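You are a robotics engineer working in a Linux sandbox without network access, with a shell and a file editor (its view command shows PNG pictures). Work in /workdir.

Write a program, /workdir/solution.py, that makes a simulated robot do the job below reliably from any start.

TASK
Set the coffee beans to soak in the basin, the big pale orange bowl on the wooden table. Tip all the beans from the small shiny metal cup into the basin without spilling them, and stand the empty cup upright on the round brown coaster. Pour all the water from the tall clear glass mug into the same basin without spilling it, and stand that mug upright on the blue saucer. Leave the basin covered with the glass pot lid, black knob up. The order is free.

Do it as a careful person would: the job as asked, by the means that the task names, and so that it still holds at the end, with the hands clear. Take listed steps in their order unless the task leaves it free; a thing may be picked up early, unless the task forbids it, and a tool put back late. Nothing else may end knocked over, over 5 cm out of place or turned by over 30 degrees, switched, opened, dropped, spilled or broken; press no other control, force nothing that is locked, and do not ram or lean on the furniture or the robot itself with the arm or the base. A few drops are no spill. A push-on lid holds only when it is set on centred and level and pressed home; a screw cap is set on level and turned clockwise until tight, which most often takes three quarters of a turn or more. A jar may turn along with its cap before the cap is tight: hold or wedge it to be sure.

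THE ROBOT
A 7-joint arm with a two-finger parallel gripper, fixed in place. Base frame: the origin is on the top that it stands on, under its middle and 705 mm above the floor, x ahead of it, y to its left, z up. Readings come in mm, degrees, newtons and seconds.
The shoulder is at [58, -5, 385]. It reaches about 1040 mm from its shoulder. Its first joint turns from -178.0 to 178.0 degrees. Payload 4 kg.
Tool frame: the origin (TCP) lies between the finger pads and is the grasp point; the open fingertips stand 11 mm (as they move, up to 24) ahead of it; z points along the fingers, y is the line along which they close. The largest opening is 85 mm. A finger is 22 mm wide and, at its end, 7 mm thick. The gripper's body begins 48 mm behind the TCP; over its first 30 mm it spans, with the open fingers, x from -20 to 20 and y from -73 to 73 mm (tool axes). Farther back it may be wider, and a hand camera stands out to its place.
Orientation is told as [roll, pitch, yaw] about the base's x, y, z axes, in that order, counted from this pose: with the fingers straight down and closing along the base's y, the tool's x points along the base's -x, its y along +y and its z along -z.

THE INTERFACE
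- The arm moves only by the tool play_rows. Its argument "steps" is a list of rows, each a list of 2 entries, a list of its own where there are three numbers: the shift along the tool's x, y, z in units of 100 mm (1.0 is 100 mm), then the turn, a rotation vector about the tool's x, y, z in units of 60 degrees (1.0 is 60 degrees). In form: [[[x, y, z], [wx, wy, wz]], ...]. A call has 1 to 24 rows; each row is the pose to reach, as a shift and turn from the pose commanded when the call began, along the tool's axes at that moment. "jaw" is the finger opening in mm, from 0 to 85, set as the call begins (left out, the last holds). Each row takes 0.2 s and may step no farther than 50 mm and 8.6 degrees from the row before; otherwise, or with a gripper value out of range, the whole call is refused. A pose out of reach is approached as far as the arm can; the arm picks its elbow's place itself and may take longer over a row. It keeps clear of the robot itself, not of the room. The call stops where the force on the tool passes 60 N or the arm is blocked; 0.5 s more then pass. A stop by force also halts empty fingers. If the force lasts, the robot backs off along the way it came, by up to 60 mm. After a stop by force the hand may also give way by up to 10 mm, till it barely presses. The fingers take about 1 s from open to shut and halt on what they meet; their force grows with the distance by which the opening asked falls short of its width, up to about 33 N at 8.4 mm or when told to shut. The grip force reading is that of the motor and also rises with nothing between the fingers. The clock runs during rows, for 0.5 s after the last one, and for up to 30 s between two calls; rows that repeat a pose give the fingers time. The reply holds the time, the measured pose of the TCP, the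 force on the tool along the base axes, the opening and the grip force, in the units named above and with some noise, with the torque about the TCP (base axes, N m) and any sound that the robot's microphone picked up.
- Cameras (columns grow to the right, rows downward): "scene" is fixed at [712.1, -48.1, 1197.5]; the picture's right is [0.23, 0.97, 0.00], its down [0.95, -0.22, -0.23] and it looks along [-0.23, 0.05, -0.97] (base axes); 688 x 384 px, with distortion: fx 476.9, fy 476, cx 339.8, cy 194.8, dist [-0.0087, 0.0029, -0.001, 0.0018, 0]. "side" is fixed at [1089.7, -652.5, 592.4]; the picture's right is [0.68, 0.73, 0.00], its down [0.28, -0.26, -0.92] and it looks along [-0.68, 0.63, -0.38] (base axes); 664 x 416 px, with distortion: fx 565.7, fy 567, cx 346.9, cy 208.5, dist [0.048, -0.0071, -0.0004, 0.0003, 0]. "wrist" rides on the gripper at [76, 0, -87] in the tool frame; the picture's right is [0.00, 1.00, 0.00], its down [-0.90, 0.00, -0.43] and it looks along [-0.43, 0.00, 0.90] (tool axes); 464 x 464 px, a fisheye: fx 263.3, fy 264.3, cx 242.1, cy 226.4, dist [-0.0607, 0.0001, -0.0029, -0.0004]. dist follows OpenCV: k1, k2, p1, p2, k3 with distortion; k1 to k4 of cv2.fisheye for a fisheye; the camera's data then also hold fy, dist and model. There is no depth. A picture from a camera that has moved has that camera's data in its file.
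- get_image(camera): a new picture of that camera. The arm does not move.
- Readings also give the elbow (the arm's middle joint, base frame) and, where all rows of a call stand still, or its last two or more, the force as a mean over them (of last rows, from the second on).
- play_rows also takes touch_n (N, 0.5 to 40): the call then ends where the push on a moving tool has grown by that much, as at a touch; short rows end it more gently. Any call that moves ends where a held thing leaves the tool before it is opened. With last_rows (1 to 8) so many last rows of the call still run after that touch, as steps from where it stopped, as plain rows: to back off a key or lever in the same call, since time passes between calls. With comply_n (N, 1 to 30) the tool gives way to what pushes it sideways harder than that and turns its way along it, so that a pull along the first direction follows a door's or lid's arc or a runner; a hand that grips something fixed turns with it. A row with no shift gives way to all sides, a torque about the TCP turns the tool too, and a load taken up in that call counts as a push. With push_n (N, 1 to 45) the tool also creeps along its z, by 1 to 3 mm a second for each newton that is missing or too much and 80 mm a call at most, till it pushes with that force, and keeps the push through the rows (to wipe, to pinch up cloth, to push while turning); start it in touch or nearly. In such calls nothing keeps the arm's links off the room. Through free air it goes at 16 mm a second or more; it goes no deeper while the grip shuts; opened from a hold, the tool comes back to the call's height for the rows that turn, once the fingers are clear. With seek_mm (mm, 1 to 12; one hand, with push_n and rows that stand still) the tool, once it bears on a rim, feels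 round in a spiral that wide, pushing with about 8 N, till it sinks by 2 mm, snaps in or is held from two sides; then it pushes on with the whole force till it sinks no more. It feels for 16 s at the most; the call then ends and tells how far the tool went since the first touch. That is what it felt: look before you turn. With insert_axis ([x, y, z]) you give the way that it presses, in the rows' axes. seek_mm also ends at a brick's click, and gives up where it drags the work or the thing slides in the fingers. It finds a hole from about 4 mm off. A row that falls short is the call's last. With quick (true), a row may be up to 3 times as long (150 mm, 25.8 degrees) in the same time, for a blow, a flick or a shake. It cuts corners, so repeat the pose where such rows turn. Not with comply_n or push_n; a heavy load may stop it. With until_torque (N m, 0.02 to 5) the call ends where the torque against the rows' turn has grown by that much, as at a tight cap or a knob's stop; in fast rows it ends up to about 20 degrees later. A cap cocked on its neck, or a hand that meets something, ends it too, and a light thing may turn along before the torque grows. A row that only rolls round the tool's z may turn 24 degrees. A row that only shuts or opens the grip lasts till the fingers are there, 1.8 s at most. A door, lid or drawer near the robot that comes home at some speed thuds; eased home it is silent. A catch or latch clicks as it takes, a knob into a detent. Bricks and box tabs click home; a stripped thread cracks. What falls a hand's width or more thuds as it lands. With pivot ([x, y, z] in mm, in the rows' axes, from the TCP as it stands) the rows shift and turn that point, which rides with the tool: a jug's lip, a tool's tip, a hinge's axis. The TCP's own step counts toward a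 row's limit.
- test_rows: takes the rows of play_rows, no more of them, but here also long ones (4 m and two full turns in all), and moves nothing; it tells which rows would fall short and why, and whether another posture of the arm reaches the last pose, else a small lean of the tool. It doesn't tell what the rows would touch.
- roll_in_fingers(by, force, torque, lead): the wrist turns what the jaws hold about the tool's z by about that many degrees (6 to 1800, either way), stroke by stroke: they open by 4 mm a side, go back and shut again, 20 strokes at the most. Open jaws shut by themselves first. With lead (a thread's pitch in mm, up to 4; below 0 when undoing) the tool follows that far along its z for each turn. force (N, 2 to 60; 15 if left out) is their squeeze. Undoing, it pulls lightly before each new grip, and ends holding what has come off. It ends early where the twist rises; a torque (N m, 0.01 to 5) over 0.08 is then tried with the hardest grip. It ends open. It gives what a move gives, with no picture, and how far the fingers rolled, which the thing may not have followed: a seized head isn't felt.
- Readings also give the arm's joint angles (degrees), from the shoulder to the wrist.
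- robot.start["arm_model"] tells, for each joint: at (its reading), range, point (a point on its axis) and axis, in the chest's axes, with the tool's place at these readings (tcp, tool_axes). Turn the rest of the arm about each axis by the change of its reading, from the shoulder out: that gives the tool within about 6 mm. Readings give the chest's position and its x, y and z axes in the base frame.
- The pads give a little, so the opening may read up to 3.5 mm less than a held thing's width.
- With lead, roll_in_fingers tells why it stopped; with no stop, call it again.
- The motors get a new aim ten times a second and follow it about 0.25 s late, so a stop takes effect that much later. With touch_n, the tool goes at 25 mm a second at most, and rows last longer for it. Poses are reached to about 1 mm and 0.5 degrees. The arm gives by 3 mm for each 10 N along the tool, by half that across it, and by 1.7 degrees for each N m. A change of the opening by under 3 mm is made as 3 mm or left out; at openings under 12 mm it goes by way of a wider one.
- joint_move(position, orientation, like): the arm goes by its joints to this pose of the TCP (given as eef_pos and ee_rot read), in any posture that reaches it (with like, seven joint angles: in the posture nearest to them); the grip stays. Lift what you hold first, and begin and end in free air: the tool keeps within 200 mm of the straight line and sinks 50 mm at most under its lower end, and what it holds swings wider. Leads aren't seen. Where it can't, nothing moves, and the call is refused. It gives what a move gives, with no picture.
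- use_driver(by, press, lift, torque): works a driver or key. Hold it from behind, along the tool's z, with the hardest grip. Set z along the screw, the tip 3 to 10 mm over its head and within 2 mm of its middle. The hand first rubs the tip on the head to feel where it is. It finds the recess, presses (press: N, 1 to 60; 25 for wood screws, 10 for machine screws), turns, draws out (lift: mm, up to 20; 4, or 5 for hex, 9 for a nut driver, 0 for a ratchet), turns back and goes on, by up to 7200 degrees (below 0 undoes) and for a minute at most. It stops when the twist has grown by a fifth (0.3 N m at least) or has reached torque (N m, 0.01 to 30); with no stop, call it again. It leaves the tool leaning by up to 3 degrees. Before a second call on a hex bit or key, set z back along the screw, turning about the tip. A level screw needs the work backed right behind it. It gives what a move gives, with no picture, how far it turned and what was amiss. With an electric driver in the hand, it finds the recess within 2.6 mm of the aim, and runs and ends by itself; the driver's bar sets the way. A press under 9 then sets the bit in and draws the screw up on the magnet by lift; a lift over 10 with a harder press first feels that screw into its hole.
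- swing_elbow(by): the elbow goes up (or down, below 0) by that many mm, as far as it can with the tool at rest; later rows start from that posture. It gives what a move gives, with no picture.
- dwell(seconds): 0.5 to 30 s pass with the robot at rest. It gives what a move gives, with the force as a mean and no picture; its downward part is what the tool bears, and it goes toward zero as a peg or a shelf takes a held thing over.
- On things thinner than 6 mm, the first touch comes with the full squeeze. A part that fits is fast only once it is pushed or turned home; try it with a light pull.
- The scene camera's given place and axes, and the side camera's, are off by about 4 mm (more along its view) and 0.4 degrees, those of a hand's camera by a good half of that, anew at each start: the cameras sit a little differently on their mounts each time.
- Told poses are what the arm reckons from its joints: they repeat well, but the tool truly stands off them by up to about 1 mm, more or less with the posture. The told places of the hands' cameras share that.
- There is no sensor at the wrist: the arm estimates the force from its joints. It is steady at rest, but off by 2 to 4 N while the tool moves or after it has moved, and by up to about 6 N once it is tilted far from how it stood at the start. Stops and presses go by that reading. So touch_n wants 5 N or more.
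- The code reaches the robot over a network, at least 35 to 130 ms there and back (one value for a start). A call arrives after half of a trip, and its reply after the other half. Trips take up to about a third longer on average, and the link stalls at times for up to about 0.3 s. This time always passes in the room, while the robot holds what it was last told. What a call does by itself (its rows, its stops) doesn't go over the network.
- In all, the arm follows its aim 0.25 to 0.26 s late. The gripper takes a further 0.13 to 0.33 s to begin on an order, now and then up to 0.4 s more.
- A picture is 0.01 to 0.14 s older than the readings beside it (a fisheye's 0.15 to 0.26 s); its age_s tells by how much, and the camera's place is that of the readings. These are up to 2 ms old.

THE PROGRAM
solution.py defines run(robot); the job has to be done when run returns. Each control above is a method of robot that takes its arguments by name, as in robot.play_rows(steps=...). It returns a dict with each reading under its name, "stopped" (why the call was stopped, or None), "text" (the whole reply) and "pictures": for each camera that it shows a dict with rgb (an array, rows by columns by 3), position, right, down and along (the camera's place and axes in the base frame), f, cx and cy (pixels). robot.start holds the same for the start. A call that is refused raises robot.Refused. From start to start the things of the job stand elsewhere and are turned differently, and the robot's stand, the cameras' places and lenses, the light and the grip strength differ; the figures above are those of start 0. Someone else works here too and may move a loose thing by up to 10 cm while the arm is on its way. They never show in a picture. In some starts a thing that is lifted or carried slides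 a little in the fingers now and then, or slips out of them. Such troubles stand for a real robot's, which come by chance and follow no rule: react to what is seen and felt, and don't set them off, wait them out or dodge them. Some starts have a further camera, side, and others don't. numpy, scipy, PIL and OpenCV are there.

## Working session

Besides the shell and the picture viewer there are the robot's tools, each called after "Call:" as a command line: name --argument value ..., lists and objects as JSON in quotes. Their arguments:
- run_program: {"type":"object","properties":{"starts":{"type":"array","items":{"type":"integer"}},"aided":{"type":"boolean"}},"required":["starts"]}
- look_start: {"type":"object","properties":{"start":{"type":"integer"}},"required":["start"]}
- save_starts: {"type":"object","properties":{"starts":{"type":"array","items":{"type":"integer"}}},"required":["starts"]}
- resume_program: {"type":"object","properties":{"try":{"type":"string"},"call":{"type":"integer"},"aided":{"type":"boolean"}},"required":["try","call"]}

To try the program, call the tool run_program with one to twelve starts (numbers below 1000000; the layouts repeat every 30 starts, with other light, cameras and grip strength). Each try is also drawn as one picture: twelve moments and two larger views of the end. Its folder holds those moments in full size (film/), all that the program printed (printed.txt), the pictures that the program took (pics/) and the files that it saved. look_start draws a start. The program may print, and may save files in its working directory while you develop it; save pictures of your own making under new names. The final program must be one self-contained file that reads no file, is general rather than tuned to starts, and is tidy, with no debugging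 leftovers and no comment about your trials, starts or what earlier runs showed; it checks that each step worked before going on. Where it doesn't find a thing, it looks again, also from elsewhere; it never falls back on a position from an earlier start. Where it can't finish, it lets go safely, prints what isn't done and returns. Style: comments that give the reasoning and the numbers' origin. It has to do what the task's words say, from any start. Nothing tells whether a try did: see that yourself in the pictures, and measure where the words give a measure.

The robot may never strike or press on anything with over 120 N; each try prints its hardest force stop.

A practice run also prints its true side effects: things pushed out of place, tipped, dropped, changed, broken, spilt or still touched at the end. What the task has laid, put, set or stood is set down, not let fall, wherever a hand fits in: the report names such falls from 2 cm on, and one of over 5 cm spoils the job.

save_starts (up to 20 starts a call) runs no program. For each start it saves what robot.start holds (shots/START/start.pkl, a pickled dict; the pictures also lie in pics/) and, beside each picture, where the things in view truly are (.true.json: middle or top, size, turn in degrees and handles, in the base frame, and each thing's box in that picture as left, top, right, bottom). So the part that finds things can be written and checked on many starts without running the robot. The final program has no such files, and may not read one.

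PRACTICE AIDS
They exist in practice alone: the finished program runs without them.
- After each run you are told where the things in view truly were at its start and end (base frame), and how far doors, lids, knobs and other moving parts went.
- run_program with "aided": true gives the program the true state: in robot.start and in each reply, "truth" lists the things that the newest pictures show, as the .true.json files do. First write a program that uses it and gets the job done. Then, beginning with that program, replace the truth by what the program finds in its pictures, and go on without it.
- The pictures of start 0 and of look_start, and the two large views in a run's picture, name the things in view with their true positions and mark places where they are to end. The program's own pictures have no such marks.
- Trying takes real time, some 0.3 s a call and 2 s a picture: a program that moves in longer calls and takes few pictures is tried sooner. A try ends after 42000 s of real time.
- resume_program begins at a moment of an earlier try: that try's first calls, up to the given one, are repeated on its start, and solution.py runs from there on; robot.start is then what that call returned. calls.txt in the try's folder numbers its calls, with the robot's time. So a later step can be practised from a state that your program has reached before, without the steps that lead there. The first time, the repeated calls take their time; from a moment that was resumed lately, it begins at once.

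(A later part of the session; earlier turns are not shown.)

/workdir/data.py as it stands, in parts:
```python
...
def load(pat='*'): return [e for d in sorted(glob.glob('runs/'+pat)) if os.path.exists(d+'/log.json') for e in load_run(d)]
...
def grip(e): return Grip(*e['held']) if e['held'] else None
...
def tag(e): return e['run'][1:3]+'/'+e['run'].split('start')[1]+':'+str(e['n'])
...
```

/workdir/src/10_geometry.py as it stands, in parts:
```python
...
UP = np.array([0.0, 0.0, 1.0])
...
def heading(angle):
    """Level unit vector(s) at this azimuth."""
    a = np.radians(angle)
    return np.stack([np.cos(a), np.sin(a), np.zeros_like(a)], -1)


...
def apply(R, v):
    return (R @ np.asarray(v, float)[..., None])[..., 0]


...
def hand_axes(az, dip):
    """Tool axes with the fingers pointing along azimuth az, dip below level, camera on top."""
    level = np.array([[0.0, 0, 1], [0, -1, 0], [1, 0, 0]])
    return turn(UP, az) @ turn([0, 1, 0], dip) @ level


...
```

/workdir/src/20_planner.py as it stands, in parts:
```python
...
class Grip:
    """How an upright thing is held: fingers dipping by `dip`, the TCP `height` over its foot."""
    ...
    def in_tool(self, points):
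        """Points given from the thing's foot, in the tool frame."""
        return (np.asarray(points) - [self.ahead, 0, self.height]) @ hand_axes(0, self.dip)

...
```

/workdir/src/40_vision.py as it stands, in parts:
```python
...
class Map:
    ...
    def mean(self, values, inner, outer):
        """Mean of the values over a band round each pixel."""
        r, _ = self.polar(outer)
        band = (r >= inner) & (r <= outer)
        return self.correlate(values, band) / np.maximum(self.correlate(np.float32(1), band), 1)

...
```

```bash
cd /workdir && cat t13.py; cat > t27.py <<'E'
from t24 import *
C=pickle.load(open('v/c0.pkl','rb'))+pickle.load(open('v/c1.pkl','rb'))
for e,res in sorted([c for c in C if isinstance(c[0],dict)],key=lambda c:c[0]['file']):
    g=grip(e); t=e['truth']['mug']; A=e['R']@hand_axes(0,g.dip).T
    rel=(np.array(t['centre'])-e['p'])@A; exp=np.array([-g.ahead,0,75-g.height])+19.5*heading(g.handle)
    o,s=res['len']; k=s.argmax(); far=np.abs(o-o[k]).max(1)>8
    print(tag(e),e['who'][2][:6],'g %.0f %.0f %.0f h%.0f'%(g.dip,g.height,g.ahead,g.handle),'d',rel-exp,'tilt',t['tilt'],'/%.0f'%np.degrees(np.arccos(A[2,2])),'| best',o[k],'%.2f'%s[k],'far',('%.2f'%s[far].max(),o[far][s[far].argmax()]) if far.any() else '')
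for e,res in C:
    if not isinstance(e,dict):
        for v,(o,s) in res.items():
            k=s.argmax(); far=np.abs(o-o[k]).max(1)>8
            print(e,v,o[k],'%.2f'%s[k],'far',('%.2f'%s[far].max(),o[far][s[far].argmax()]) if far.any() else '')
E
python3 t27.py
```

```text
from data import *
ns={}; exec(''.join(open(f).read() for f in sorted(glob.glob('old/src_v3/*.py'))),ns)
src=open('src/45_things.py').read(); src=src[src.index('def fit_rim'):src.index('def beans_left')]
src=src.replace("        best = poses[np.argsort","        if keep==8: far=change[:,0]>28; SC[:]=[score[~far].max(), score[far].max() if far.any() else 0]\n        best = poses[np.argsort")
SC=[0,0]; exec(src)
es=[e for e in load('01[23]*') if e['held'] and e['held'][0]=='mug' and e['cam']=='wrist' and 'mug' in e['seen']]
print(len(es)); M=[]
for e in es:
    g=grip(e); pic=picture(e); a=fit_rim(pic,Path(e['p'],e['R']),g,2); b=ns['fit_rim'](pic,Path(e['p'],e['R']),g,2); M.append(list(SC))
    if np.abs(a-b).max()>1.1 or abs(a[3])>7 or abs(a[0])>12 or SC[0]-SC[1]<.08: print(tag(e),e['who'][1],'dip %.0f h %.0f'%(g.dip,g.height),a,b,'%.2f %.2f'%tuple(SC),flush=True)
M=np.array(M); print(np.sort(100*M[:,0]).round(),np.sort(100*(M[:,0]-M[:,1])).round())
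13/35:61 errand g 18 92 0 h-60 d [0.2 0.3 0.2] tilt 0 /0 | best [ 0.8  0.6 -1.6  2.5] 0.50 far ('0.36', array([-16.5,   0.6,   2.8, -21.7]))
13/35:65 confir g 18 92 0 h-60 d [4.6 0.9 1.9] tilt 35 /45 | best [-3.8  1.1 -8.5 11.6] 0.44 far ('0.37', array([ -1.5,   1.5, -10. ,  20.3]))
13/35:68 pour g 27 90 1 h-60 d [ 3.5  0.8 -2.6] tilt 49 /50 | best [-2.2  1.1  1.5  2.4] 0.46 far ('0.37', array([ 1.5,  1.5, -2.5, 22.2]))
13/35:72 pour g 27 90 1 h-60 d [ 3.   0.6 -2.7] tilt 118 /120 | best [-3.4  0.9  2.4  2.8] 0.43 far ('0.29', array([ -7.9,   1.5,   2.9, -12. ]))
13/35:77 confir g 27 94 1 h-60 d [2.9 0.3 3. ] tilt 44 /45 | best [ 4.1  2.  -2.   4.3] 0.39 far ('0.31', array([ 3.8,  2. , -3.6, 14.6]))
13/35:80 come_d g 33 90 -5 h-60 d [-5.   0.8 -3.8] tilt 4 /0 | best [-1.5  0.9  2.1 -3.1] 0.47 far ('0.35', array([-6. ,  2.9,  1.9,  5.6]))
13/40:54 errand g 18 92 0 h0 d [1.8 0.3 0.3] tilt 0 /0 | best [ 1.9 -0.6  1.3  1.6] 0.55 far ('0.43', array([ -6.4,   0. ,   2.5, -13.2]))
13/40:58 confir g 18 92 0 h0 d [ 1.9 -0.1 -0.1] tilt 45 /45 | best [1.5 0.  0.4 0.5] 0.50 far ('0.34', array([ 7.5,  0. , -2. , 12. ]))
13/40:61 pour g 18 92 0 h0 d [ 0.7  0.4 -0.5] tilt 50 /50 | best [ 1.1 -0.9  1.1  1.9] 0.49 far ('0.32', array([-3.8, -0.5,  1.9, -7.3]))
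13/40:65 pour g 18 92 0 h0 d [ 0.5  0.3 -0.6] tilt 120 /120 | best [ 0.8 -2.  -0.4  0.7] 0.43 far ('0.35', array([ 6.4, -2. ,  0.4, 24.4]))
13/40:70 confir g 18 92 0 h0 d [ 1.6  0.2 -0.5] tilt 45 /45 | best [1.5 0.  0.  0.5] 0.41 far ('0.32', array([ 7.5,  0.6, -2.8,  9.8]))
13/40:73 come_d g 18 92 0 h0 d [ 1.  -0.2  0. ] tilt 0 /0 | best [2.2 0.  1.1 1.7] 0.46 far ('0.38', array([ -6. ,   0. ,   3.2, -12. ]))
13/45:50 errand g 18 76 0 h-40 d [-2.  -2.  -0.2] tilt 0 /0 | best [ 4.2  2.  -2.1  1.8] 0.51 far ('0.39', array([-23.3,   1.4,  27.9, -23.4]))
13/45:54 confir g 18 71 1 h-40 d [-1.2 -2.4 -4.1] tilt 44 /45 | best [-1.5  0.5  0.8  0.5] 0.44 far ('0.30', array([-68.3,  -1.1,  19.8,  14.5]))
13/45:57 pour g 18 71 1 h-40 d [-1.3 -0.5 -6. ] tilt 49 /50 | best [-1.5  2.9  0.8  0. ] 0.46 far ('0.38', array([12. ,  2.9, -8.9, 22.7]))
13/45:61 pour g 18 73 1 h-40 d [ 2.  -0.1 -1.8] tilt 118 /120 | best [ 0.   2.6 -1.6  4.7] 0.44 far ('0.35', array([-18.8,   2. ,  12. , -19.2]))
13/45:66 confir g 18 73 1 h-40 d [ 1.6 -2.3  0.6] tilt 42 /45 | best [ 2.2  0.9 -3.1  4. ] 0.53 far ('0.41', array([-20.6,   2.6,  16.3, -21. ]))
13/45:69 come_d g 18 70 4 h-40 d [ 2.9 -2.5 -5.5] tilt 3 /0 | best [0.  0.6 1.6 3.7] 0.52 far ('0.49', array([-26.3,   1.4,  25.2, -22.7]))
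13/50:50 errand g 18 76 0 h50 d [-1.3 -0.4  0. ] tilt 0 /0 | best [ 2.2 -0.5  0.5  1.8] 0.49 far ('0.45', array([-21. ,  -2. ,  23.6, -21.7]))
13/50:54 confir g 18 76 0 h50 d [-0.7 -0.6  0.1] tilt 45 /45 | best [ 0.3 -0.6 -1.7  0. ] 0.40 far ('0.31', array([ 15.3,   0. , -12. ,  24.4]))
13/50:57 pour g 18 76 0 h50 d [-0.8 -0.3  0.7] tilt 50 /50 | best [ 1.1  0.6 -1.7  1.2] 0.40 far ('0.33', array([-22.2,   0. ,  26.7, -18. ]))
13/50:61 pour g 18 76 0 h50 d [-0.  -0.1  0.1] tilt 120 /120 | best [-26.7   0.5  29.2 -21.5] 0.39 far ('0.39', array([-1.2, -0.9,  0.8,  1.7]))
13/50:66 confir g 18 76 0 h50 d [-0.2 -0.6  0.6] tilt 45 /45 | best [ 1.2  0.6 -1.6  1.2] 0.41 far ('0.38', array([-26.7,  -0.5,  29.8, -22.7]))
13/50:69 come_d g 18 76 0 h50 d [-1.1 -0.5  0.2] tilt 0 /0 | best [ 1.8  0.5 -0.7  1.2] 0.43 far ('0.35', array([-25.5,   0.6,   5.6,  14.8]))
13/56:56 errand g 18 76 0 h60 d [ 0.2 -1.  -0.5] tilt 0 /0 | best [1.5 0.  1.3 2.8] 0.47 far ('0.38', array([-23.6,   0. ,  23.6, -23.4]))
13/57:52 errand g 18 92 0 h30 d [ 1.6  0.1 -0.5] tilt 0 /0 | best [0.4 1.4 4.4 1.7] 0.45 far ('0.40', array([-13.9,   2. ,   6.8, -21. ]))
13/57:56 confir g 18 93 -4 h30 d [-3.  -1.1  0.1] tilt 45 /45 | best [-0.4  2.6 -2.9 -0.4] 0.53 far ('0.40', array([ -6.4,   2.6,  -1.6, -10. ]))
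13/57:59 pour g 18 93 -4 h30 d [-2.7 -1.2 -0.5] tilt 50 /50 | best [-0.4  0.6 -1.3  1.4] 0.51 far ('0.32', array([-5.6,  0. , -0.4, 12. ]))
13/57:63 pour g 18 93 -4 h30 d [-2.8 -1.  -0.5] tilt 120 /120 | best [-2.2 -0.5 -1.9  1.8] 0.56 far ('0.35', array([-6.4, -2.6, -2.3, 11.6]))
13/57:68 confir g 18 93 -4 h30 d [-2.2 -0.5  0.2] tilt 44 /45 | best [-1.1  2.  -1.9  1.6] 0.46 far ('0.39', array([ 6. ,  2. , -5.5, 13.1]))
13/57:71 come_d g 18 93 -4 h30 d [-2.9 -0.3  0.2] tilt 1 /0 | best [ 0.4  2.  -2.   1.3] 0.45 far ('0.40', array([-11.2,   2. ,   0.8, -16.8]))
13/58:64 errand g 18 92 0 h50 d [-0.9 -0.9 -0.1] tilt 0 /0 | best [1.1 1.4 1.2 3.1] 0.49 far ('0.31', array([-3.4,  2. , -6.1, 13.2]))
13/58:68 confir g 18 92 0 h50 d [-0.2 -0.8  1.8] tilt 44 /45 | best [ 1.9  2.  -2.   1.7] 0.48 far ('0.31', array([ 1.9,  0.9,  1.1, 11.8]))
13/58:71 pour g 18 92 0 h50 d [ 0.2 -1.2  0.9] tilt 49 /50 | best [ 1.1  0.9 -1.3  1.9] 0.45 far ('0.40', array([ 5.6,  1.4, -1.6, 17.3]))
13/58:75 pour g 18 92 0 h50 d [-0.2 -0.4  1.7] tilt 119 /120 | best [-1.5 -0.6 -0.4  4.2] 0.44 far ('0.31', array([-6.8,  3.5, -2.8, 13.8]))
13/58:80 confir g 18 92 0 h50 d [-0.  -0.5  0.3] tilt 44 /45 | best [ 0.8  2.  -1.6  2. ] 0.44 far ('0.30', array([-6.4,  2. ,  0.4, -9.5]))
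13/58:83 come_d g 18 92 0 h50 d [-0.2 -1.   0.7] tilt 1 /0 | best [ 2.2  1.4 -0.4  2. ] 0.45 far ('0.35', array([-12. ,   2.6,   2.8, -19.3]))
13/59:50 errand g 18 92 0 h0 d [-2.5  0.4  0.6] tilt 1 /0 | best [2.2 0.  0.  1.8] 0.51 far ('0.43', array([-11.2,   0. ,   3.2, -18. ]))
13/59:54 confir g 18 92 0 h0 d [-2.9  0.3  1.2] tilt 30 /30 | best [ 0.8  0.  -1.2  2.3] 0.65 far ('0.42', array([-4.9, -1.5, -8.4, 14.3]))
13/59:57 pour g 18 92 0 h0 d [-1.9  1.1  1.1] tilt 50 /50 | best [ 0.   0.9 -0.4  2. ] 0.63 far ('0.45', array([-2.6,  1.4, -9.9,  8.4]))
13/59:61 pour g 18 92 0 h0 d [-2.5  0.3  1.1] tilt 120 /120 | best [-1.1  0.6  0.4  3. ] 0.42 far ('0.28', array([-26.3,   0.6,  -0.4,   8.6]))
13/59:66 confir g 18 92 0 h0 d [-2.8  0.1  1.4] tilt 45 /45 | best [ 0.8  0.6 -1.6  1.8] 0.60 far ('0.36', array([ 5.2,  0. , -3.1, 19.2]))
13/59:69 come_d g 18 92 0 h0 d [-2.2  0.7  1.3] tilt 1 /0 | best [ 1.9  0.6 -1.1  1.3] 0.57 far ('0.38', array([-5.6,  0. , -5.2, 18.7]))
13/61:85 errand g 18 92 0 h-60 d [ 2.3  1.  -1.4] tilt 0 /0 | best [-0.4  0.   2.7  1.4] 0.44 far ('0.31', array([-15.8,   0.6,   5.7, -22.2]))
13/61:89 confir g 18 92 0 h-60 d [ 2.   0.2 -0.3] tilt 44 /45 | best [-1.1  0.6  0.4  0.8] 0.46 far ('0.33', array([ 3.8,  0.9, -3.6, 24.4]))
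13/61:92 pour g 18 92 0 h-60 d [ 3.2  0.3 -0.6] tilt 47 /50 | best [-2.6  1.1  0.4  4.4] 0.45 far ('0.35', array([ 1.1,  0.5, 15.9, -1.8]))
13/61:96 pour g 18 92 0 h-60 d [8.1 1.1 0.6] tilt 107 /120 | best [-8.6  0.9 -5.2 14.4] 0.41 far ('0.27', array([-9. ,  0.6, -6. ,  3.2]))
13/61:102 errand g 33 99 -6 h-60 d [-4.8  0.7  3.4] tilt 6 /0 | best [ 6.   2.   0.4 -5.5] 0.45 far ('0.39', array([ 6. , -1.5,  1.1,  9.4]))
13/61:106 confir g 28 93 -3 h-60 d [ 0.   0.6 -1. ] tilt 45 /45 | best [-2.3  1.4  0.4  0.4] 0.42 far ('0.36', array([ 3.4,  1.1, -4. , 24.4]))
13/61:109 pour g 28 93 -3 h-60 d [-0.1  1.3 -0.8] tilt 50 /50 | best [-1.5 -0.6  0.4 -0.6] 0.35 far ('0.34', array([22.9,  2.6, 13.6, 23.9]))
13/61:113 pour g 28 93 -3 h-60 d [ 0.3  1.1 -1.5] tilt 120 /120 | best [-1.5 -1.4  4.8 -3.6] 0.35 far ('0.31', array([-6. , -2.6,  7.1,  5. ]))
13/61:118 confir g 28 98 -7 h-60 d [3.9 3.2 0.4] tilt 42 /45 | best [-0.4  0.6  0.  -0.2] 0.33 far ('0.33', array([ 20.6,   2. , -15.2,  17.2]))
13/61:121 come_d g 28 98 -7 h-60 d [ 7.2  3.2 -5.6] tilt 6 /0 | best [-8.6  0.6  1.2  6.6] 0.43 far ('0.38', array([-10.5,   0.6,   0.9,  17.6]))
13/62:51 errand g 18 76 0 h10 d [ 0.1  0.3 -0.5] tilt 0 /0 | best [ 0.3 -0.6  0.5  1.8] 0.60 far ('0.44', array([-24.8,  -2. ,  21.6, -23.2]))
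13/62:55 confir g 18 76 0 h10 d [ 0.3  1.2 -0.6] tilt 45 /45 | best [-0.3  0.  -2.3  0.8] 0.50 far ('0.27', array([ 13.5,   0. , -12. ,  20.3]))
13/62:58 pour g 18 76 0 h10 d [ 0.   0.9 -0.4] tilt 50 /50 | best [ 0.3 -1.4 -4.5 -2.3] 0.50 far ('0.35', array([ 7.9, -2.6, -4.4, 17. ]))
13/62:62 pour g 18 76 0 h10 d [ 0.1  0.  -0.5] tilt 120 /120 | best [-1.8 -2.  -1.6  1.7] 0.43 far ('0.30', array([-16.9,  -3.5,  11.8, -11.5]))
13/62:67 confir g 18 76 0 h10 d [-0.   1.2 -0.1] tilt 45 /45 | best [ 0.4 -0.9 -1.3  2.4] 0.49 far ('0.38', array([-1.5, -1.4,  7.7,  8.5]))
13/62:70 come_d g 18 76 0 h10 d [-0.2  0.  -0.5] tilt 0 /0 | best [ 0.8 -1.5 -0.9  0.7] 0.56 far ('0.36', array([-57.4,  -1.4,  17.6, -22.7]))
13/64:59 errand g 18 92 0 h-50 d [  2.2   1.9 -31.5] tilt 1 /0 | best [-25.9   0.    8.4  18.5] 0.46 far ('0.41', array([-28.5,  -0.6,   9.1,   1.7]))
13/64:66 come_d g 34 119 -9 h-50 d [-20.4   2.   -5.9] tilt 16 /0 | best [ -3.1  -0.6  -0.8 -15.8] 0.47 far ('0.32', array([-9.4, -3.5,  4.3, -6.4]))
13/64:80 errand g 18 92 0 h-50 d [2.2 1.1 0.2] tilt 0 /0 | best [ 4.9 -1.5 -2.5 13.1] 0.36 far ('0.34', array([-0.4,  0. , -3.6, 23.4]))
13/64:84 confir g 30 88 -12 h-50 d [-13.5  -0.1  -8.4] tilt 40 /30 | best [-6.8  0.  -0.4 -6. ] 0.40 far ('0.33', array([-0.4, -0.9, -3.6, 10.6]))
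13/64:87 pour g 25 93 -3 h-50 d [-2.5  0.6 -2.1] tilt 54 /50 | best [ 1.5  0.6 -2.1 -4. ] 0.47 far ('0.33', array([-2.2, -0.6, -0.8,  5.6]))
13/64:91 pour g 25 93 -3 h-50 d [-2.3  0.7 -1.8] tilt 124 /120 | best [-0.8  1.1 -1.2 -2.6] 0.39 far ('0.32', array([-3.8, -2. ,  2.9,  5.5]))
13/64:96 confir g 25 93 -3 h-50 d [-1.8  0.8 -5.5] tilt 47 /45 | best [-3.8  0.  -2.8 -2.4] 0.35 far ('0.30', array([ 0.8, -1.5, -4.1, 23.4]))
13/64:99 come_d g 25 95 1 h-50 d [ 3.   0.  -4.5] tilt 0 /0 | best [-1.1  0.6  0.4 -0.4] 0.44 far ('0.36', array([-39.4,  -0.9,  19.5,  -4.9]))
13/7:63 errand g 18 76 0 h50 d [ 3.4 -0.8  0.5] tilt 0 /0 | best [ 1.9 -1.4  2.7  1.2] 0.52 far ('0.35', array([-17.7,  -2.6,  23.2, -19.2]))
13/7:67 confir g 18 76 0 h50 d [ 3.5 -0.1 -6.6] tilt 42 /45 | best [-8.2 -2.   0.   3.7] 0.49 far ('0.33', array([-6.3, -1.4,  0.7, 12.2]))
13/7:70 pour g 18 84 3 h50 d [ 8.2 -0.6  1.2] tilt 42 /50 | best [-5.2 -1.4 -3.2 10.4] 0.43 far ('0.31', array([-9. , -2. , -8.4, 19.8]))
13/7:75 pour g 28 87 -3 h50 d [ 0.1 -0.1  1. ] tilt 122 /120 | best [-0.4 -2.   0.9  0.2] 0.38 far ('0.30', array([ -0.4,   0.6,   0. , -10. ]))
13/7:80 confir g 28 87 -3 h50 d [-1.6 -1.1 -5.4] tilt 45 /45 | best [-6.4 -0.9  2.5  1.6] 0.45 far ('0.34', array([-4.1, -2. ,  0.8, 12.2]))
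13/7:83 come_d g 28 93 -2 h50 d [ 2.  -0.7 -1. ] tilt 3 /0 | best [-1.9 -2.   0.4  3. ] 0.51 far ('0.44', array([-0.8, -2. , -2.1, 17.6]))
14/56:70 errand g 18 76 0 h50 d [-1.4 -0.3  0.3] tilt 0 /0 | best [ 0.8  0.1 -0.3  2.5] 0.48 far ('0.37', array([-29.3,  -0.5,  27.6, -24.4]))
14/56:74 confir g 18 76 0 h50 d [-2.4 -0.2 -5.8] tilt 43 /45 | best [-5.6  1.4 -4.9  2.4] 0.46 far ('0.29', array([-3. , -2. ,  8.9, -0.7]))
14/56:77 pour g 18 81 5 h50 d [ 3.7 -1.  -0.1] tilt 48 /50 | best [ 0.   0.6 -0.4  3.2] 0.47 far ('0.37', array([-48. ,   1.4,  17.5,  -5.8]))
14/56:81 pour g 18 81 5 h50 d [ 3.4 -0.6 -0.1] tilt 118 /120 | best [-2.2  0.6  1.1  5.6] 0.44 far ('0.29', array([-7.1,  0.5, -9.3, 14.4]))
14/56:86 confir g 18 81 5 h50 d [ 3.4 -1.3 -0.5] tilt 42 /45 | best [ 1.1  2.  -0.4  3. ] 0.45 far ('0.31', array([-2.6, -0.1,  5.7, 11.6]))
14/56:89 come_d g 18 81 5 h50 d [ 3.7 -1.  -6.6] tilt 3 /0 | best [-6.   0.6  2.8  6.4] 0.49 far ('0.35', array([-52.1,   0.9,  20.3, -12. ]))
14/64:59 errand g 18 92 0 h-50 d [ 0.8  0.6 -0.5] tilt 0 /0 | best [ 3.  -1.5 -1.5  9.6] 0.37 far ('0.36', array([-49.9,  -0.6,   9.5,  24.4]))
14/64:63 confir g 27 89 -9 h-50 d [-10.6   0.1  -4.7] tilt 38 /30 | best [-2.2  0.6 -1.3 -7.1] 0.46 far ('0.32', array([ 5.2,  0.6, -4.9,  5.9]))
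14/64:66 pour g 20 91 0 h-50 d [ 1.7  0.  -2.1] tilt 50 /50 | best [-0.4  0.6 -0.8  0.8] 0.50 far ('0.29', array([ -3.4,   0.9, -10.8,   7.6]))
14/64:70 pour g 20 91 0 h-50 d [ 1.5  0.7 -1.6] tilt 120 /120 | best [-2.2  1.1 -0.8  2. ] 0.39 far ('0.33', array([-25.9,   1.1,  15.9,   9.4]))
14/64:75 confir g 20 91 0 h-50 d [ 2.3 -0.2 -2.2] tilt 45 /45 | best [-0.4  0.6 -1.2  0.4] 0.42 far ('0.31', array([ 3. ,  0.9, -1.5, 16.4]))
14/64:78 come_d g 20 91 0 h-50 d [ 1.8 -0.1 -1.9] tilt 1 /0 | best [-0.8 -0.6 -1.2 17.5] 0.42 far ('0.41', array([-0.4, -0.6,  0.1,  1. ]))
14/7:63 errand g 18 76 0 h50 d [ 2.8 -0.9 -0.2] tilt 0 /0 | best [ 0.8 -2.   1.1  0.7] 0.52 far ('0.39', array([-23.3,  -3.5,  25. , -22.7]))
14/7:67 confir g 18 76 0 h50 d [ 2.6 -0.5  0.1] tilt 45 /45 | best [ 0.4 -1.1 -0.4  0.5] 0.41 far ('0.31', array([ 4.1, -1.1, -1.3,  8.6]))
14/7:70 pour g 18 76 0 h50 d [ 2.7 -0.5  0.2] tilt 50 /50 | best [ 0.  -2.6 -0.4 -0.2] 0.41 far ('0.33', array([-1.5,  1.5,  7.7,  4.3]))
14/7:74 pour g 18 76 0 h50 d [ 2.6 -0.   0.1] tilt 120 /120 | best [-1.5 -2.   0.9  0. ] 0.47 far ('0.32', array([-27.8,  -3.5,  31.5, -21.5]))
14/7:79 confir g 18 76 0 h50 d [ 2.2 -0.4 -1.4] tilt 44 /45 | best [-2.7 -1.4 -0.4  1.7] 0.51 far ('0.40', array([-28.5,  -3.5,  23.6, -21.7]))
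14/7:82 come_d g 18 76 0 h50 d [ 2.5 -1.  -2.7] tilt 1 /0 | best [-30.   -4.1  26.4 -23.9] 0.51 far ('0.49', array([-1.5, -1.4,  0. ,  0.7]))
17/304:24 errand g 18 92 0 h-50 d [2.4 0.6 0.1] tilt 0 /0 | best [-50.3  -0.1   9.9  24.4] 0.35 far ('0.34', array([ 1.9,  1.1, -0.8,  2.5]))
17/304:28 confir g 18 92 0 h-50 d [ 1.4  0.2 -6.7] tilt 42 /45 | best [-7.1  1.1 -2.4  5. ] 0.45 far ('0.32', array([-2.6,  2.9, -4.4, 19.6]))
17/304:31 pour g 18 98 5 h-50 d [10.2  0.2 -1.7] tilt 44 /50 | best [ 0.8  4.1 -4.3  2.9] 0.40 far ('0.36', array([-4.5,  2. , -5.2, 13.1]))
17/304:35 pour g 18 95 9 h-50 d [13.3 -0.7 -4.2] tilt 114 /120 | best [-4.9  2.6  2.   5.9] 0.41 far ('0.39', array([-8.6,  2. , -1.2, 15.1]))
17/304:40 confir g 24 100 4 h-50 d [ 4.5  0.  -1.5] tilt 44 /45 | best [0.8 1.1 2.1 1.7] 0.48 far ('0.40', array([-2.6,  1.1, -3.2, 11.6]))
17/304:43 come_d g 24 100 4 h-50 d [ 4.3 -0.2 -1.7] tilt 0 /0 | best [2.2 1.1 2.8 4.6] 0.44 far ('0.39', array([ 1.1,  1.4,  1.6, 14.6]))
18/24:60 errand g 18 76 0 h-40 d [1.5 2.3 0. ] tilt 1 /0 | best [ 1.2 -2.6  0.4  1.3] 0.46 far ('0.37', array([-26.3,   0.6,  26.8, -24.4]))
18/24:64 confir g 18 76 0 h-40 d [ 0.9  2.8 -2.8] tilt 45 /45 | best [-1.9 -1.4 -0.4  1.7] 0.45 far ('0.29', array([-13.9,   1.1,  -1.6,  24.4]))
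18/24:67 pour g 18 76 0 h-40 d [ 1.8  4.1 -3.8] tilt 50 /50 | best [-3.3 -1.1 -1.3  0.7] 0.47 far ('0.30', array([-1.5,  2. ,  2.8, 12.6]))
18/24:71 pour g 18 76 0 h-40 d [ 1.3  3.3 -3.4] tilt 120 /120 | best [-5.2  1.5 -1.6  0. ] 0.37 far ('0.33', array([-7.9,  0. ,  8.1,  6.7]))
18/24:76 confir g 18 81 3 h-40 d [4.7 3.2 1. ] tilt 45 /45 | best [ 2.2 -1.5 -0.9  1. ] 0.43 far ('0.33', array([-1.1, -2.1,  8.1,  8.3]))
18/24:79 come_d g 18 81 3 h-40 d [4.3 3.8 1.3] tilt 0 /0 | best [ 2.7 -0.5  1.1  1.7] 0.47 far ('0.36', array([-29.7,  -1.4,  11.9,   3.2]))
18/27:68 errand g 18 92 0 h30 d [-0.  -0.5  0.5] tilt 0 /0 | best [ 1.1 -2.6  0.7  1.4] 0.49 far ('0.39', array([-12.8,  -2.6,   4.1, -19.2]))
18/27:72 confir g 18 92 0 h30 d [ 1.  -0.4 -0. ] tilt 45 /45 | best [ 0.4 -2.9 -1.1  0.4] 0.44 far ('0.32', array([-4.5, -3.5,  2. ,  9.6]))
18/27:75 pour g 18 92 0 h30 d [-0.3 -0.5  0.2] tilt 49 /50 | best [-0.4 -3.5 -0.4  1.6] 0.52 far ('0.34', array([-7.5,  4.1, 12. , 13.1]))
18/27:79 pour g 18 92 0 h30 d [ 1.  -0.4  0.6] tilt 120 /120 | best [-2.2 -2.6  1.5  1.7] 0.51 far ('0.29', array([ 5.2, -2.6, -2. , 16.2]))
18/27:84 confir g 18 95 -1 h30 d [ 0.1 -0.8  3.6] tilt 45 /45 | best [ 3.4 -2.  -3.1  1.3] 0.41 far ('0.37', array([ 9.8, -1.4, -5.3, 16.4]))
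18/27:87 come_d g 18 91 1 h30 d [ 1.4 -1.2 -0.3] tilt 0 /0 | best [ 0.8 -2.   0.8  0.7] 0.46 far ('0.35', array([-13.9,  -2.6,   5.3, -18.2]))
18/4:60 errand g 18 92 0 h-50 d [-1.2  0.4 -0.1] tilt 0 /0 | best [-48.7  -0.6  13.1  24.4] 0.37 far ('0.32', array([ 1.9,  0.6, -0.4,  3. ]))
18/4:64 confir g 18 92 0 h-50 d [4.2 0.5 0.2] tilt 36 /45 | best [-4.9  0.  -6.8 14.9] 0.41 far ('0.35', array([ 0.7,  0.6, -6.4,  2.9]))
18/4:67 pour g 27 91 -2 h-50 d [ 0.8  1.  -5. ] tilt 49 /50 | best [-1.5  1.4  1.1 -0.6] 0.47 far ('0.37', array([  4.9,  -3.5,  -5.9, -10.2]))
18/4:71 pour g 27 91 -2 h-50 d [ 0.1  0.8 -4.8] tilt 119 /120 | best [-5.6  1.4  0.8  3.2] 0.39 far ('0.36', array([-6.8,  1.4,  0.4, 11.6]))
18/4:76 confir g 27 96 -0 h-50 d [ 2.4  0.8 -2.9] tilt 43 /45 | best [-2.2  0.   3.5  2.5] 0.44 far ('0.37', array([-3. ,  0. ,  1.5, 11.6]))
18/4:79 come_d g 27 96 -0 h-50 d [ 2.1  1.  -3.7] tilt 1 /0 | best [-60.7  -0.6   2.1  17.6] 0.42 far ('0.42', array([-0.8, -0.6,  1.6, 13.1]))
71 len [ 3.3  0.6 -2.7  0.5] 0.58 far ('0.58', array([-20.7,   1.5,  19.8, -22.2]))
71 even [ 3.   0.6 -0.7  2.3] 0.54 far ('0.43', array([-22.9,   0. ,  26.7, -19.8]))
71 min [ 3.   0.6 -1.3  1.9] 0.42 far ('0.29', array([-53.6,   0.6,  16.8, -20.5]))
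71 lenmin [ 3.8  0.  -3.5  0. ] 0.49 far ('0.43', array([-22.5,   0.5,  21.9, -23.4]))
79 len [ 3.4  1.5 -1.6  1.2] 0.48 far ('0.41', array([-27.1,   0.9,  28.8, -24.4]))
79 even [ 3.   1.1 -0.9  1.9] 0.45 far ('0.32', array([-65.6,  -4.1,  17.6,  -1.1]))
79 min [ 3.3  1.4 -1.7  1. ] 0.42 far ('0.28', array([-54. ,   0.6,  16.4, -21. ]))
79 lenmin [ 3.4  1.5 -1.6  1.2] 0.45 far ('0.28', array([-58.9,  -0.6,  -2.4,   8.3]))
88 len [ 3.3  0.  -2.7  0.5] 0.47 far ('0.43', array([-22.9,   2. ,  23.9, -22.7]))
88 even [ 3.4  0.6 -2.1  1.2] 0.44 far ('0.35', array([-61.9,  -3.5,  16.3,  -6.5]))
88 min [ 3.   0.6 -1.1  1.8] 0.41 far ('0.28', array([-53.3,  -0.6,  18. , -23.9]))
88 lenmin [ 3.4  0.6 -2.1  1.2] 0.44 far ('0.30', array([-53.3,  -0.6,  18. , -23.9]))
94 len [ 3.   1.5 -0.9  1.7] 0.46 far ('0.39', array([-22.1,   0. ,  25.6, -20.4]))
94 even [ 3.   1.5 -0.8  1.8] 0.43 far ('0.34', array([-64.5,  -4.1,  17.9,  -2.2]))
94 min [ 3.4  1.5 -1.1  1.3] 0.40 far ('0.27', array([-57.4,   0. ,  -3.2,   6.1]))
94 lenmin [ 3.4  1.5 -0.9  1.2] 0.43 far ('0.28', array([-44.6,  -1.4,   0.3, -19.8]))
148 len [ 2.6  0.   0.4 -3. ] 0.46 far ('0.41', array([-22.6,   1.4,  32.2, -22.7]))
148 even [ 2.7  0.   0.4 -3. ] 0.42 far ('0.33', array([-54. ,  -2.9,  21.1,  -7. ]))
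148 min [ 2.2  0.9  2.3 -1.8] 0.37 far ('0.29', array([-54.1,  -2.6,  21.5,  -6.8]))
148 lenmin [ 2.6  0.   0.4 -3. ] 0.41 far ('0.30', array([-54. ,  -2.9,  21.4,  -6.6]))
```

```bash
cd /workdir && cat > t27.py <<'E'
from t24 import *
C=pickle.load(open('v/c0.pkl','rb'))+pickle.load(open('v/c1.pkl','rb'))
def err(e,o):
    g=grip(e); t=e['truth']['mug']; A=hand_axes(0,g.dip+o[3]); rim=g.in_tool(150*UP)+o[:3]
    c=e['p']+e['R']@(rim+(-75*UP+19.5*heading(g.handle))@A); tilt=np.degrees(np.arccos((e['R']@A[2])[2]))
    d=(c-t['centre'])@e['R']; return np.hypot(d[0],d[2]),abs(tilt-t['tilt'])
D=sorted([c for c in C if isinstance(c[0],dict)],key=lambda c:c[0]['file'])
if __name__=='__main__':
  for v in ('len','even','min','lenmin'):
    for ps,px in ((0,0),(.002,.001),(.003,.001),(.004,.001),(.004,.002),(.006,.001)):
        E=[];M=[];bad=[]
        for e,res in D:
            o,s=res[v]; s=s-ps*np.abs(o[:,3])-px*np.abs(o[:,0]); k=s.argmax(); er=np.array([err(e,x) for x in o]); E.append(er[k])
            ok=(er[:,0]<8)&(er[:,1]<7); gross=(er[:,0]>12)|(er[:,1]>11)
            if not ok[k]: bad.append('%s(%.0f,%.0f)'%(tag(e),*er[k]))
            if ok.any() and gross.any(): M.append(s[ok].max()-s[gross].max())
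        E=np.array(E); print(v,ps,px,'mean',E.mean(0),'margins',(100*np.sort(M)[:10]).round(),bad)
E
python3 t27.py
```

```text
len 0 0 mean [5.3 2.6] margins [-5. -5. -3. -2. -2. -1. -1. -0. -0. -0.] ['13/50:61(35,18)', '13/64:59(24,18)', '13/64:80(17,13)', '14/64:59(13,10)', '14/64:78(21,17)', '14/7:82(37,23)', '17/304:24(45,24)', '17/304:31(11,3)', '18/4:60(48,24)', '18/4:79(44,17)']
len 0.002 0.001 mean [3.5 1.6] margins [-2. -1. -1. -1.  1.  2.  3.  4.  5.  5.] ['13/64:59(24,18)', '13/64:80(17,13)', '14/64:59(13,10)', '17/304:31(11,3)']
len 0.003 0.001 mean [3.1 1.3] margins [-2.  0.  0.  0.  2.  3.  4.  5.  6.  6.] ['17/304:31(11,3)']
len 0.004 0.001 mean [3.1 1.3] margins [-2.  1.  1.  1.  3.  4.  5.  6.  6.  6.] ['17/304:31(11,3)']
len 0.004 0.002 mean [3.1 1.3] margins [-2.  1.  1.  1.  3.  4.  5.  6.  6.  7.] ['17/304:31(11,3)']
len 0.006 0.001 mean [3.1 1.3] margins [-3.  2.  2.  4.  4.  5.  6.  7.  7.  7.] ['17/304:31(11,3)']
even 0 0 mean [4.8 2.4] margins [-6. -6. -3. -2. -1.  0.  1.  1.  1.  2.] ['13/64:59(24,18)', '13/64:80(16,12)', '14/64:59(44,24)', '14/64:78(21,17)', '17/304:31(11,3)', '18/4:60(48,24)', '18/4:79(44,17)']
even 0.002 0.001 mean [3.7 1.8] margins [-3. -1. -0.  1.  3.  4.  5.  5.  5.  5.] ['13/64:59(24,18)', '13/64:80(16,12)', '14/64:59(13,10)', '17/304:31(11,3)', '18/4:60(15,9)']
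even 0.003 0.001 mean [3.5 1.7] margins [-2.  0.  0.  2.  4.  5.  6.  6.  6.  7.] ['13/64:59(24,18)', '14/64:59(13,10)', '17/304:31(11,3)']
even 0.004 0.001 mean [3.4 1.6] margins [-0.  1.  1.  3.  6.  6.  6.  6.  7.  7.] ['13/64:59(21,15)', '14/64:59(13,10)', '17/304:31(11,3)']
even 0.004 0.002 mean [3.4 1.6] margins [-1.  1.  1.  3.  6.  6.  6.  6.  7.  7.] ['13/64:59(21,15)', '14/64:59(13,10)', '17/304:31(11,3)']
even 0.006 0.001 mean [3.2 1.4] margins [2. 3. 3. 6. 7. 7. 7. 8. 8. 8.] ['14/64:59(9,7)', '17/304:31(11,3)']
min 0 0 mean [4.9 2.6] margins [-4. -3. -3. -2. -1. -1. -1. -0.  1.  1.] ['13/45:69(8,2)', '13/57:68(22,14)', '13/64:59(22,17)', '14/64:78(20,16)', '14/7:82(38,20)', '17/304:31(11,3)', '17/304:43(13,11)', '18/24:64(10,5)', '18/27:84(30,23)', '18/4:60(49,24)', '18/4:79(12,6)']
min 0.002 0.001 mean [3.7 1.7] margins [-2. -1. -0.  0.  1.  2.  2.  3.  3.  3.] ['13/45:69(8,2)', '13/64:59(22,17)', '14/64:78(16,11)', '17/304:31(11,3)', '18/4:79(12,6)']
min 0.003 0.001 mean [3.4 1.5] margins [0. 1. 1. 1. 2. 2. 4. 4. 4. 4.] ['13/45:69(8,2)', '17/304:31(11,3)', '18/4:79(12,6)']
min 0.004 0.001 mean [3.4 1.4] margins [2. 2. 2. 2. 2. 3. 5. 5. 5. 5.] ['13/45:69(8,2)', '17/304:31(11,3)', '18/4:79(12,6)']
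min 0.004 0.002 mean [3.4 1.4] margins [1. 1. 1. 2. 2. 4. 5. 5. 5. 6.] ['13/45:69(8,2)', '17/304:31(11,3)', '18/4:79(12,6)']
min 0.006 0.001 mean [3.4 1.4] margins [3. 3. 3. 4. 5. 6. 6. 7. 7. 7.] ['13/45:69(8,2)', '17/304:31(11,3)', '18/4:79(12,6)']
lenmin 0 0 mean [4.8 2.5] margins [-3. -3. -2. -2. -1. -1. -1. -0.  1.  2.] ['13/45:69(8,2)', '13/61:118(10,6)', '13/64:59(25,19)', '13/64:80(17,13)', '14/64:78(20,16)', '14/7:82(37,23)', '17/304:31(11,3)', '17/304:43(13,8)', '18/27:84(23,15)', '18/4:60(48,24)', '18/4:79(12,6)']
lenmin 0.002 0.001 mean [3.5 1.6] margins [-0.  1.  1.  2.  2.  3.  3.  4.  4.  4.] ['13/45:69(8,2)', '13/61:118(10,6)', '13/64:59(23,18)', '17/304:31(11,3)', '18/4:79(12,6)']
lenmin 0.003 0.001 mean [3.3 1.5] margins [1. 2. 2. 3. 3. 4. 4. 4. 5. 6.] ['13/45:69(8,2)', '13/61:118(10,6)', '17/304:31(11,3)', '18/4:79(11,6)']
lenmin 0.004 0.001 mean [3.3 1.4] margins [2. 3. 3. 4. 5. 5. 5. 6. 6. 7.] ['13/45:69(8,2)', '17/304:31(11,3)', '18/4:79(11,6)']
lenmin 0.004 0.002 mean [3.3 1.4] margins [2. 3. 3. 3. 5. 5. 5. 6. 6. 6.] ['13/45:69(8,2)', '17/304:31(11,3)', '17/304:35(9,3)', '18/4:79(11,6)']
lenmin 0.006 0.001 mean [3.3 1.4] margins [4. 5. 5. 6. 6. 6. 6. 6. 7. 8.] ['13/45:69(8,2)', '17/304:31(11,3)', '17/304:35(9,3)']
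```

```bash
cd /workdir && cat > t28.py <<'E'
from t27 import *
def lie(g,o):
    o=np.atleast_2d(o); A=hand_axes(0,g.dip+o[:,3]); v=apply(A,g.in_tool(150*UP)+o[:,:3]); return np.c_[-v[:,0]-g.ahead,150-v[:,2]-g.height,o[:,3]]
ER={(i,v):np.array([err(e,x) for x in res[v][0]]) for i,(e,res) in enumerate(D) for v in res}
for v in ('len','even','lenmin'):
    for w in ((.002,.001,.001),(.002,.001,.002),(.003,.001,.002),(.004,.001,.001),(.004,.001,.002),(.004,.0005,.002),(.003,.001,.003),(.005,.001,.002),(.006,.001,.001)):
        E=[];M=[];bad=[]
        for i,(e,res) in enumerate(D):
            o,s=res[v]; s=s-np.abs(lie(grip(e),o))@w; k=s.argmax(); er=ER[i,v]; E.append(er[k])
            ok=(er[:,0]<8)&(er[:,1]<7); gross=(er[:,0]>12)|(er[:,1]>11)
            if not ok[k]: bad.append('%s(%.0f,%.0f)'%(tag(e),*er[k]))
            if ok.any() and gross.any(): M.append(s[ok].max()-s[gross].max())
        m=[]
        for n,res in C:
            if not isinstance(n,dict):
                o,s=res[v]; s=s-np.abs(lie(Grip('mug',18,76),o))@w; far=np.abs(o).max(1)>10; m.append(s[~far].max()-s[far].max())
        E=np.array(E); print(v,np.array(w)*1000,'mean',E.mean(0),'margins',(100*np.sort(M)[:10]).round(),'452:',(100*np.array(m)).round(),bad)
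for i,(e,res) in enumerate(D):
    er=ER[i,'len']; k=(er[:,0]+er[:,1]).argmin(); l=lie(grip(e),res['len'][0][k])[0]
    if np.abs(l).max()>7: print(tag(e),l,er[k])
E
python3 t28.py
```

```text
len [2. 1. 1.] mean [3.2 1.5] margins [-1. -1.  0.  1.  2.  2.  3.  4.  5.  5.] 452: [ 5. 12.  9. 10. 10.] ['13/64:59(24,18)', '17/304:31(11,3)']
len [2. 1. 2.] mean [3.1 1.3] margins [-1.  0.  1.  2.  3.  4.  5.  5.  6.  6.] 452: [ 7. 14. 11. 12. 12.] ['17/304:31(11,3)']
len [3. 1. 2.] mean [3.  1.3] margins [-1.  1.  2.  3.  4.  4.  5.  6.  6.  6.] 452: [ 7. 14. 11. 12. 12.] ['17/304:31(11,3)']
len [4. 1. 1.] mean [3.  1.3] margins [-1.  0.  1.  2.  3.  3.  3.  4.  5.  6.] 452: [ 5. 12.  9. 10. 10.] ['17/304:31(11,3)']
len [4. 1. 2.] mean [3.  1.3] margins [-2.  2.  3.  4.  4.  5.  6.  6.  7.  7.] 452: [ 7. 14. 12. 12. 12.] ['17/304:31(11,3)']
len [4.  0.5 2. ] mean [3.  1.3] margins [-2.  1.  2.  3.  4.  4.  4.  5.  7.  7.] 452: [ 6. 13. 11. 11. 11.] ['17/304:31(11,3)']
len [3. 1. 3.] mean [3.  1.3] margins [-2.  2.  3.  3.  4.  5.  7.  7.  7.  7.] 452: [ 9. 17. 14. 14. 14.] ['17/304:31(11,3)']
len [5. 1. 2.] mean [3.  1.3] margins [-2.  3.  3.  3.  4.  6.  6.  6.  6.  7.] 452: [ 7. 14. 12. 12. 12.] ['17/304:31(11,3)']
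len [6. 1. 1.] mean [3.  1.3] margins [-1.  1.  2.  3.  4.  4.  5.  5.  5.  6.] 452: [ 5. 12. 10.  9. 11.] ['17/304:31(11,3)']
even [2. 1. 1.] mean [3.4 1.7] margins [-3.  0.  1.  2.  3.  4.  5.  6.  6.  6.] 452: [14. 20. 17. 16. 15.] ['13/64:59(24,18)', '14/64:59(13,10)', '17/304:31(11,3)']
even [2. 1. 2.] mean [3.4 1.7] margins [-1.  1.  1.  3.  5.  6.  6.  6.  7.  7.] 452: [16. 20. 17. 16. 15.] ['13/64:59(24,18)', '14/64:59(13,10)', '17/304:31(11,3)']
even [3. 1. 2.] mean [3.3 1.6] margins [-0.  2.  3.  4.  5.  6.  7.  7.  7.  7.] 452: [16. 20. 18. 16. 15.] ['13/64:59(24,18)', '14/64:59(9,7)', '17/304:31(11,3)']
even [4. 1. 1.] mean [3.3 1.6] margins [-1.  0.  3.  3.  3.  6.  6.  6.  6.  6.] 452: [14. 20. 18. 16. 14.] ['13/64:59(24,18)', '14/64:59(9,7)', '17/304:31(11,3)']
even [4. 1. 2.] mean [3.1 1.5] margins [0. 2. 4. 5. 5. 6. 6. 7. 7. 8.] 452: [16. 20. 18. 16. 15.] ['14/64:59(9,7)', '17/304:31(11,3)']
even [4.  0.5 2. ] mean [3.5 1.7] margins [-0.  1.  4.  5.  5.  5.  6.  6.  7.  7.] 452: [15. 17. 15. 13. 12.] ['14/64:59(9,7)', '17/304:31(11,3)', '18/4:60(48,24)']
even [3. 1. 3.] mean [3.1 1.5] margins [1. 2. 4. 5. 6. 7. 7. 7. 8. 8.] 452: [18. 20. 18. 16. 15.] ['14/64:59(9,7)', '17/304:31(11,3)']
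even [5. 1. 2.] mean [3.1 1.5] margins [1. 2. 5. 5. 6. 6. 6. 6. 7. 8.] 452: [16. 20. 18. 16. 15.] ['14/64:59(9,7)', '17/304:31(11,3)']
even [6. 1. 1.] mean [3.5 1.7] margins [-0.  1.  3.  5.  5.  5.  6.  6.  6.  8.] 452: [14. 20. 18. 16. 14.] ['14/64:59(9,7)', '17/304:31(11,3)', '18/4:60(48,24)']
lenmin [2. 1. 1.] mean [3.5 1.6] margins [-0.  0.  2.  2.  3.  3.  3.  4.  4.  4.] 452: [11. 26. 22. 24. 17.] ['13/45:69(8,2)', '13/64:59(23,18)', '17/304:31(11,3)', '17/304:43(8,3)', '18/4:79(11,6)']
lenmin [2. 1. 2.] mean [3.3 1.4] margins [1. 2. 3. 3. 3. 4. 5. 5. 5. 6.] 452: [13. 26. 24. 24. 17.] ['13/45:69(8,2)', '17/304:31(11,3)', '17/304:43(8,3)', '18/4:79(11,6)']
lenmin [3. 1. 2.] mean [3.2 1.4] margins [1. 3. 3. 5. 5. 5. 5. 5. 6. 6.] 452: [14. 28. 24. 26. 17.] ['13/45:69(8,2)', '17/304:31(11,3)', '17/304:43(8,3)']
lenmin [4. 1. 1.] mean [3.2 1.4] margins [1. 2. 2. 3. 5. 5. 5. 5. 5. 6.] 452: [11. 27. 22. 25. 16.] ['13/45:69(8,2)', '17/304:31(11,3)', '17/304:43(8,3)']
lenmin [4. 1. 2.] mean [3.2 1.4] margins [1. 3. 3. 6. 6. 6. 6. 6. 6. 7.] 452: [14. 29. 24. 26. 17.] ['13/45:69(8,2)', '17/304:31(11,3)', '17/304:43(8,3)']
lenmin [4.  0.5 2. ] mean [3.2 1.4] margins [1. 3. 3. 4. 5. 6. 6. 6. 6. 7.] 452: [12. 27. 23. 24. 14.] ['13/45:69(8,2)', '17/304:31(11,3)', '17/304:43(8,3)']
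lenmin [3. 1. 3.] mean [3.3 1.4] margins [2. 4. 5. 5. 6. 6. 6. 6. 7. 7.] 452: [16. 28. 26. 26. 17.] ['13/45:69(8,2)', '17/304:31(11,3)', '17/304:35(9,3)', '17/304:43(8,3)']
lenmin [5. 1. 2.] mean [3.3 1.4] margins [2. 3. 4. 6. 6. 6. 7. 7. 7. 7.] 452: [13. 30. 24. 27. 17.] ['13/45:69(8,2)', '17/304:31(11,3)', '17/304:35(9,3)', '17/304:43(8,3)']
lenmin [6. 1. 1.] mean [3.2 1.4] margins [1. 2. 3. 4. 4. 5. 6. 6. 7. 7.] 452: [11. 29. 22. 26. 16.] ['13/45:69(8,2)', '17/304:31(11,3)', '17/304:43(8,3)']
13/35:65 [-2.4  0.2 11.6] [1.2 1.7]
13/61:96 [-3.8  5.6 11.2] [3.1 1.6]
13/61:121 [-2.2  9.   6.6] [1.9 0.5]
13/64:59 [-0.6 30.   1.7] [2.  0.9]
13/64:66 [  9.9   2.1 -15.1] [3.1 0.9]
13/64:84 [13.   3.6 -8.6] [3.9 1.5]
13/7:67 [-1.7  7.8  3.7] [1.3 0.9]
13/7:70 [-6.7  3.6 10.4] [1.7 1.2]
14/56:89 [-7.2  5.9  6.1] [5.2 2.8]
14/64:63 [ 8.3  2.  -6.4] [1.4 1.8]
17/304:31 [-6.8  2.2  8.6] [1.9 1.4]
17/304:35 [-7.1  5.5  9.2] [2.4 1.9]
18/4:64 [-1.8 -0.8  8.9] [3.  0.1]
```

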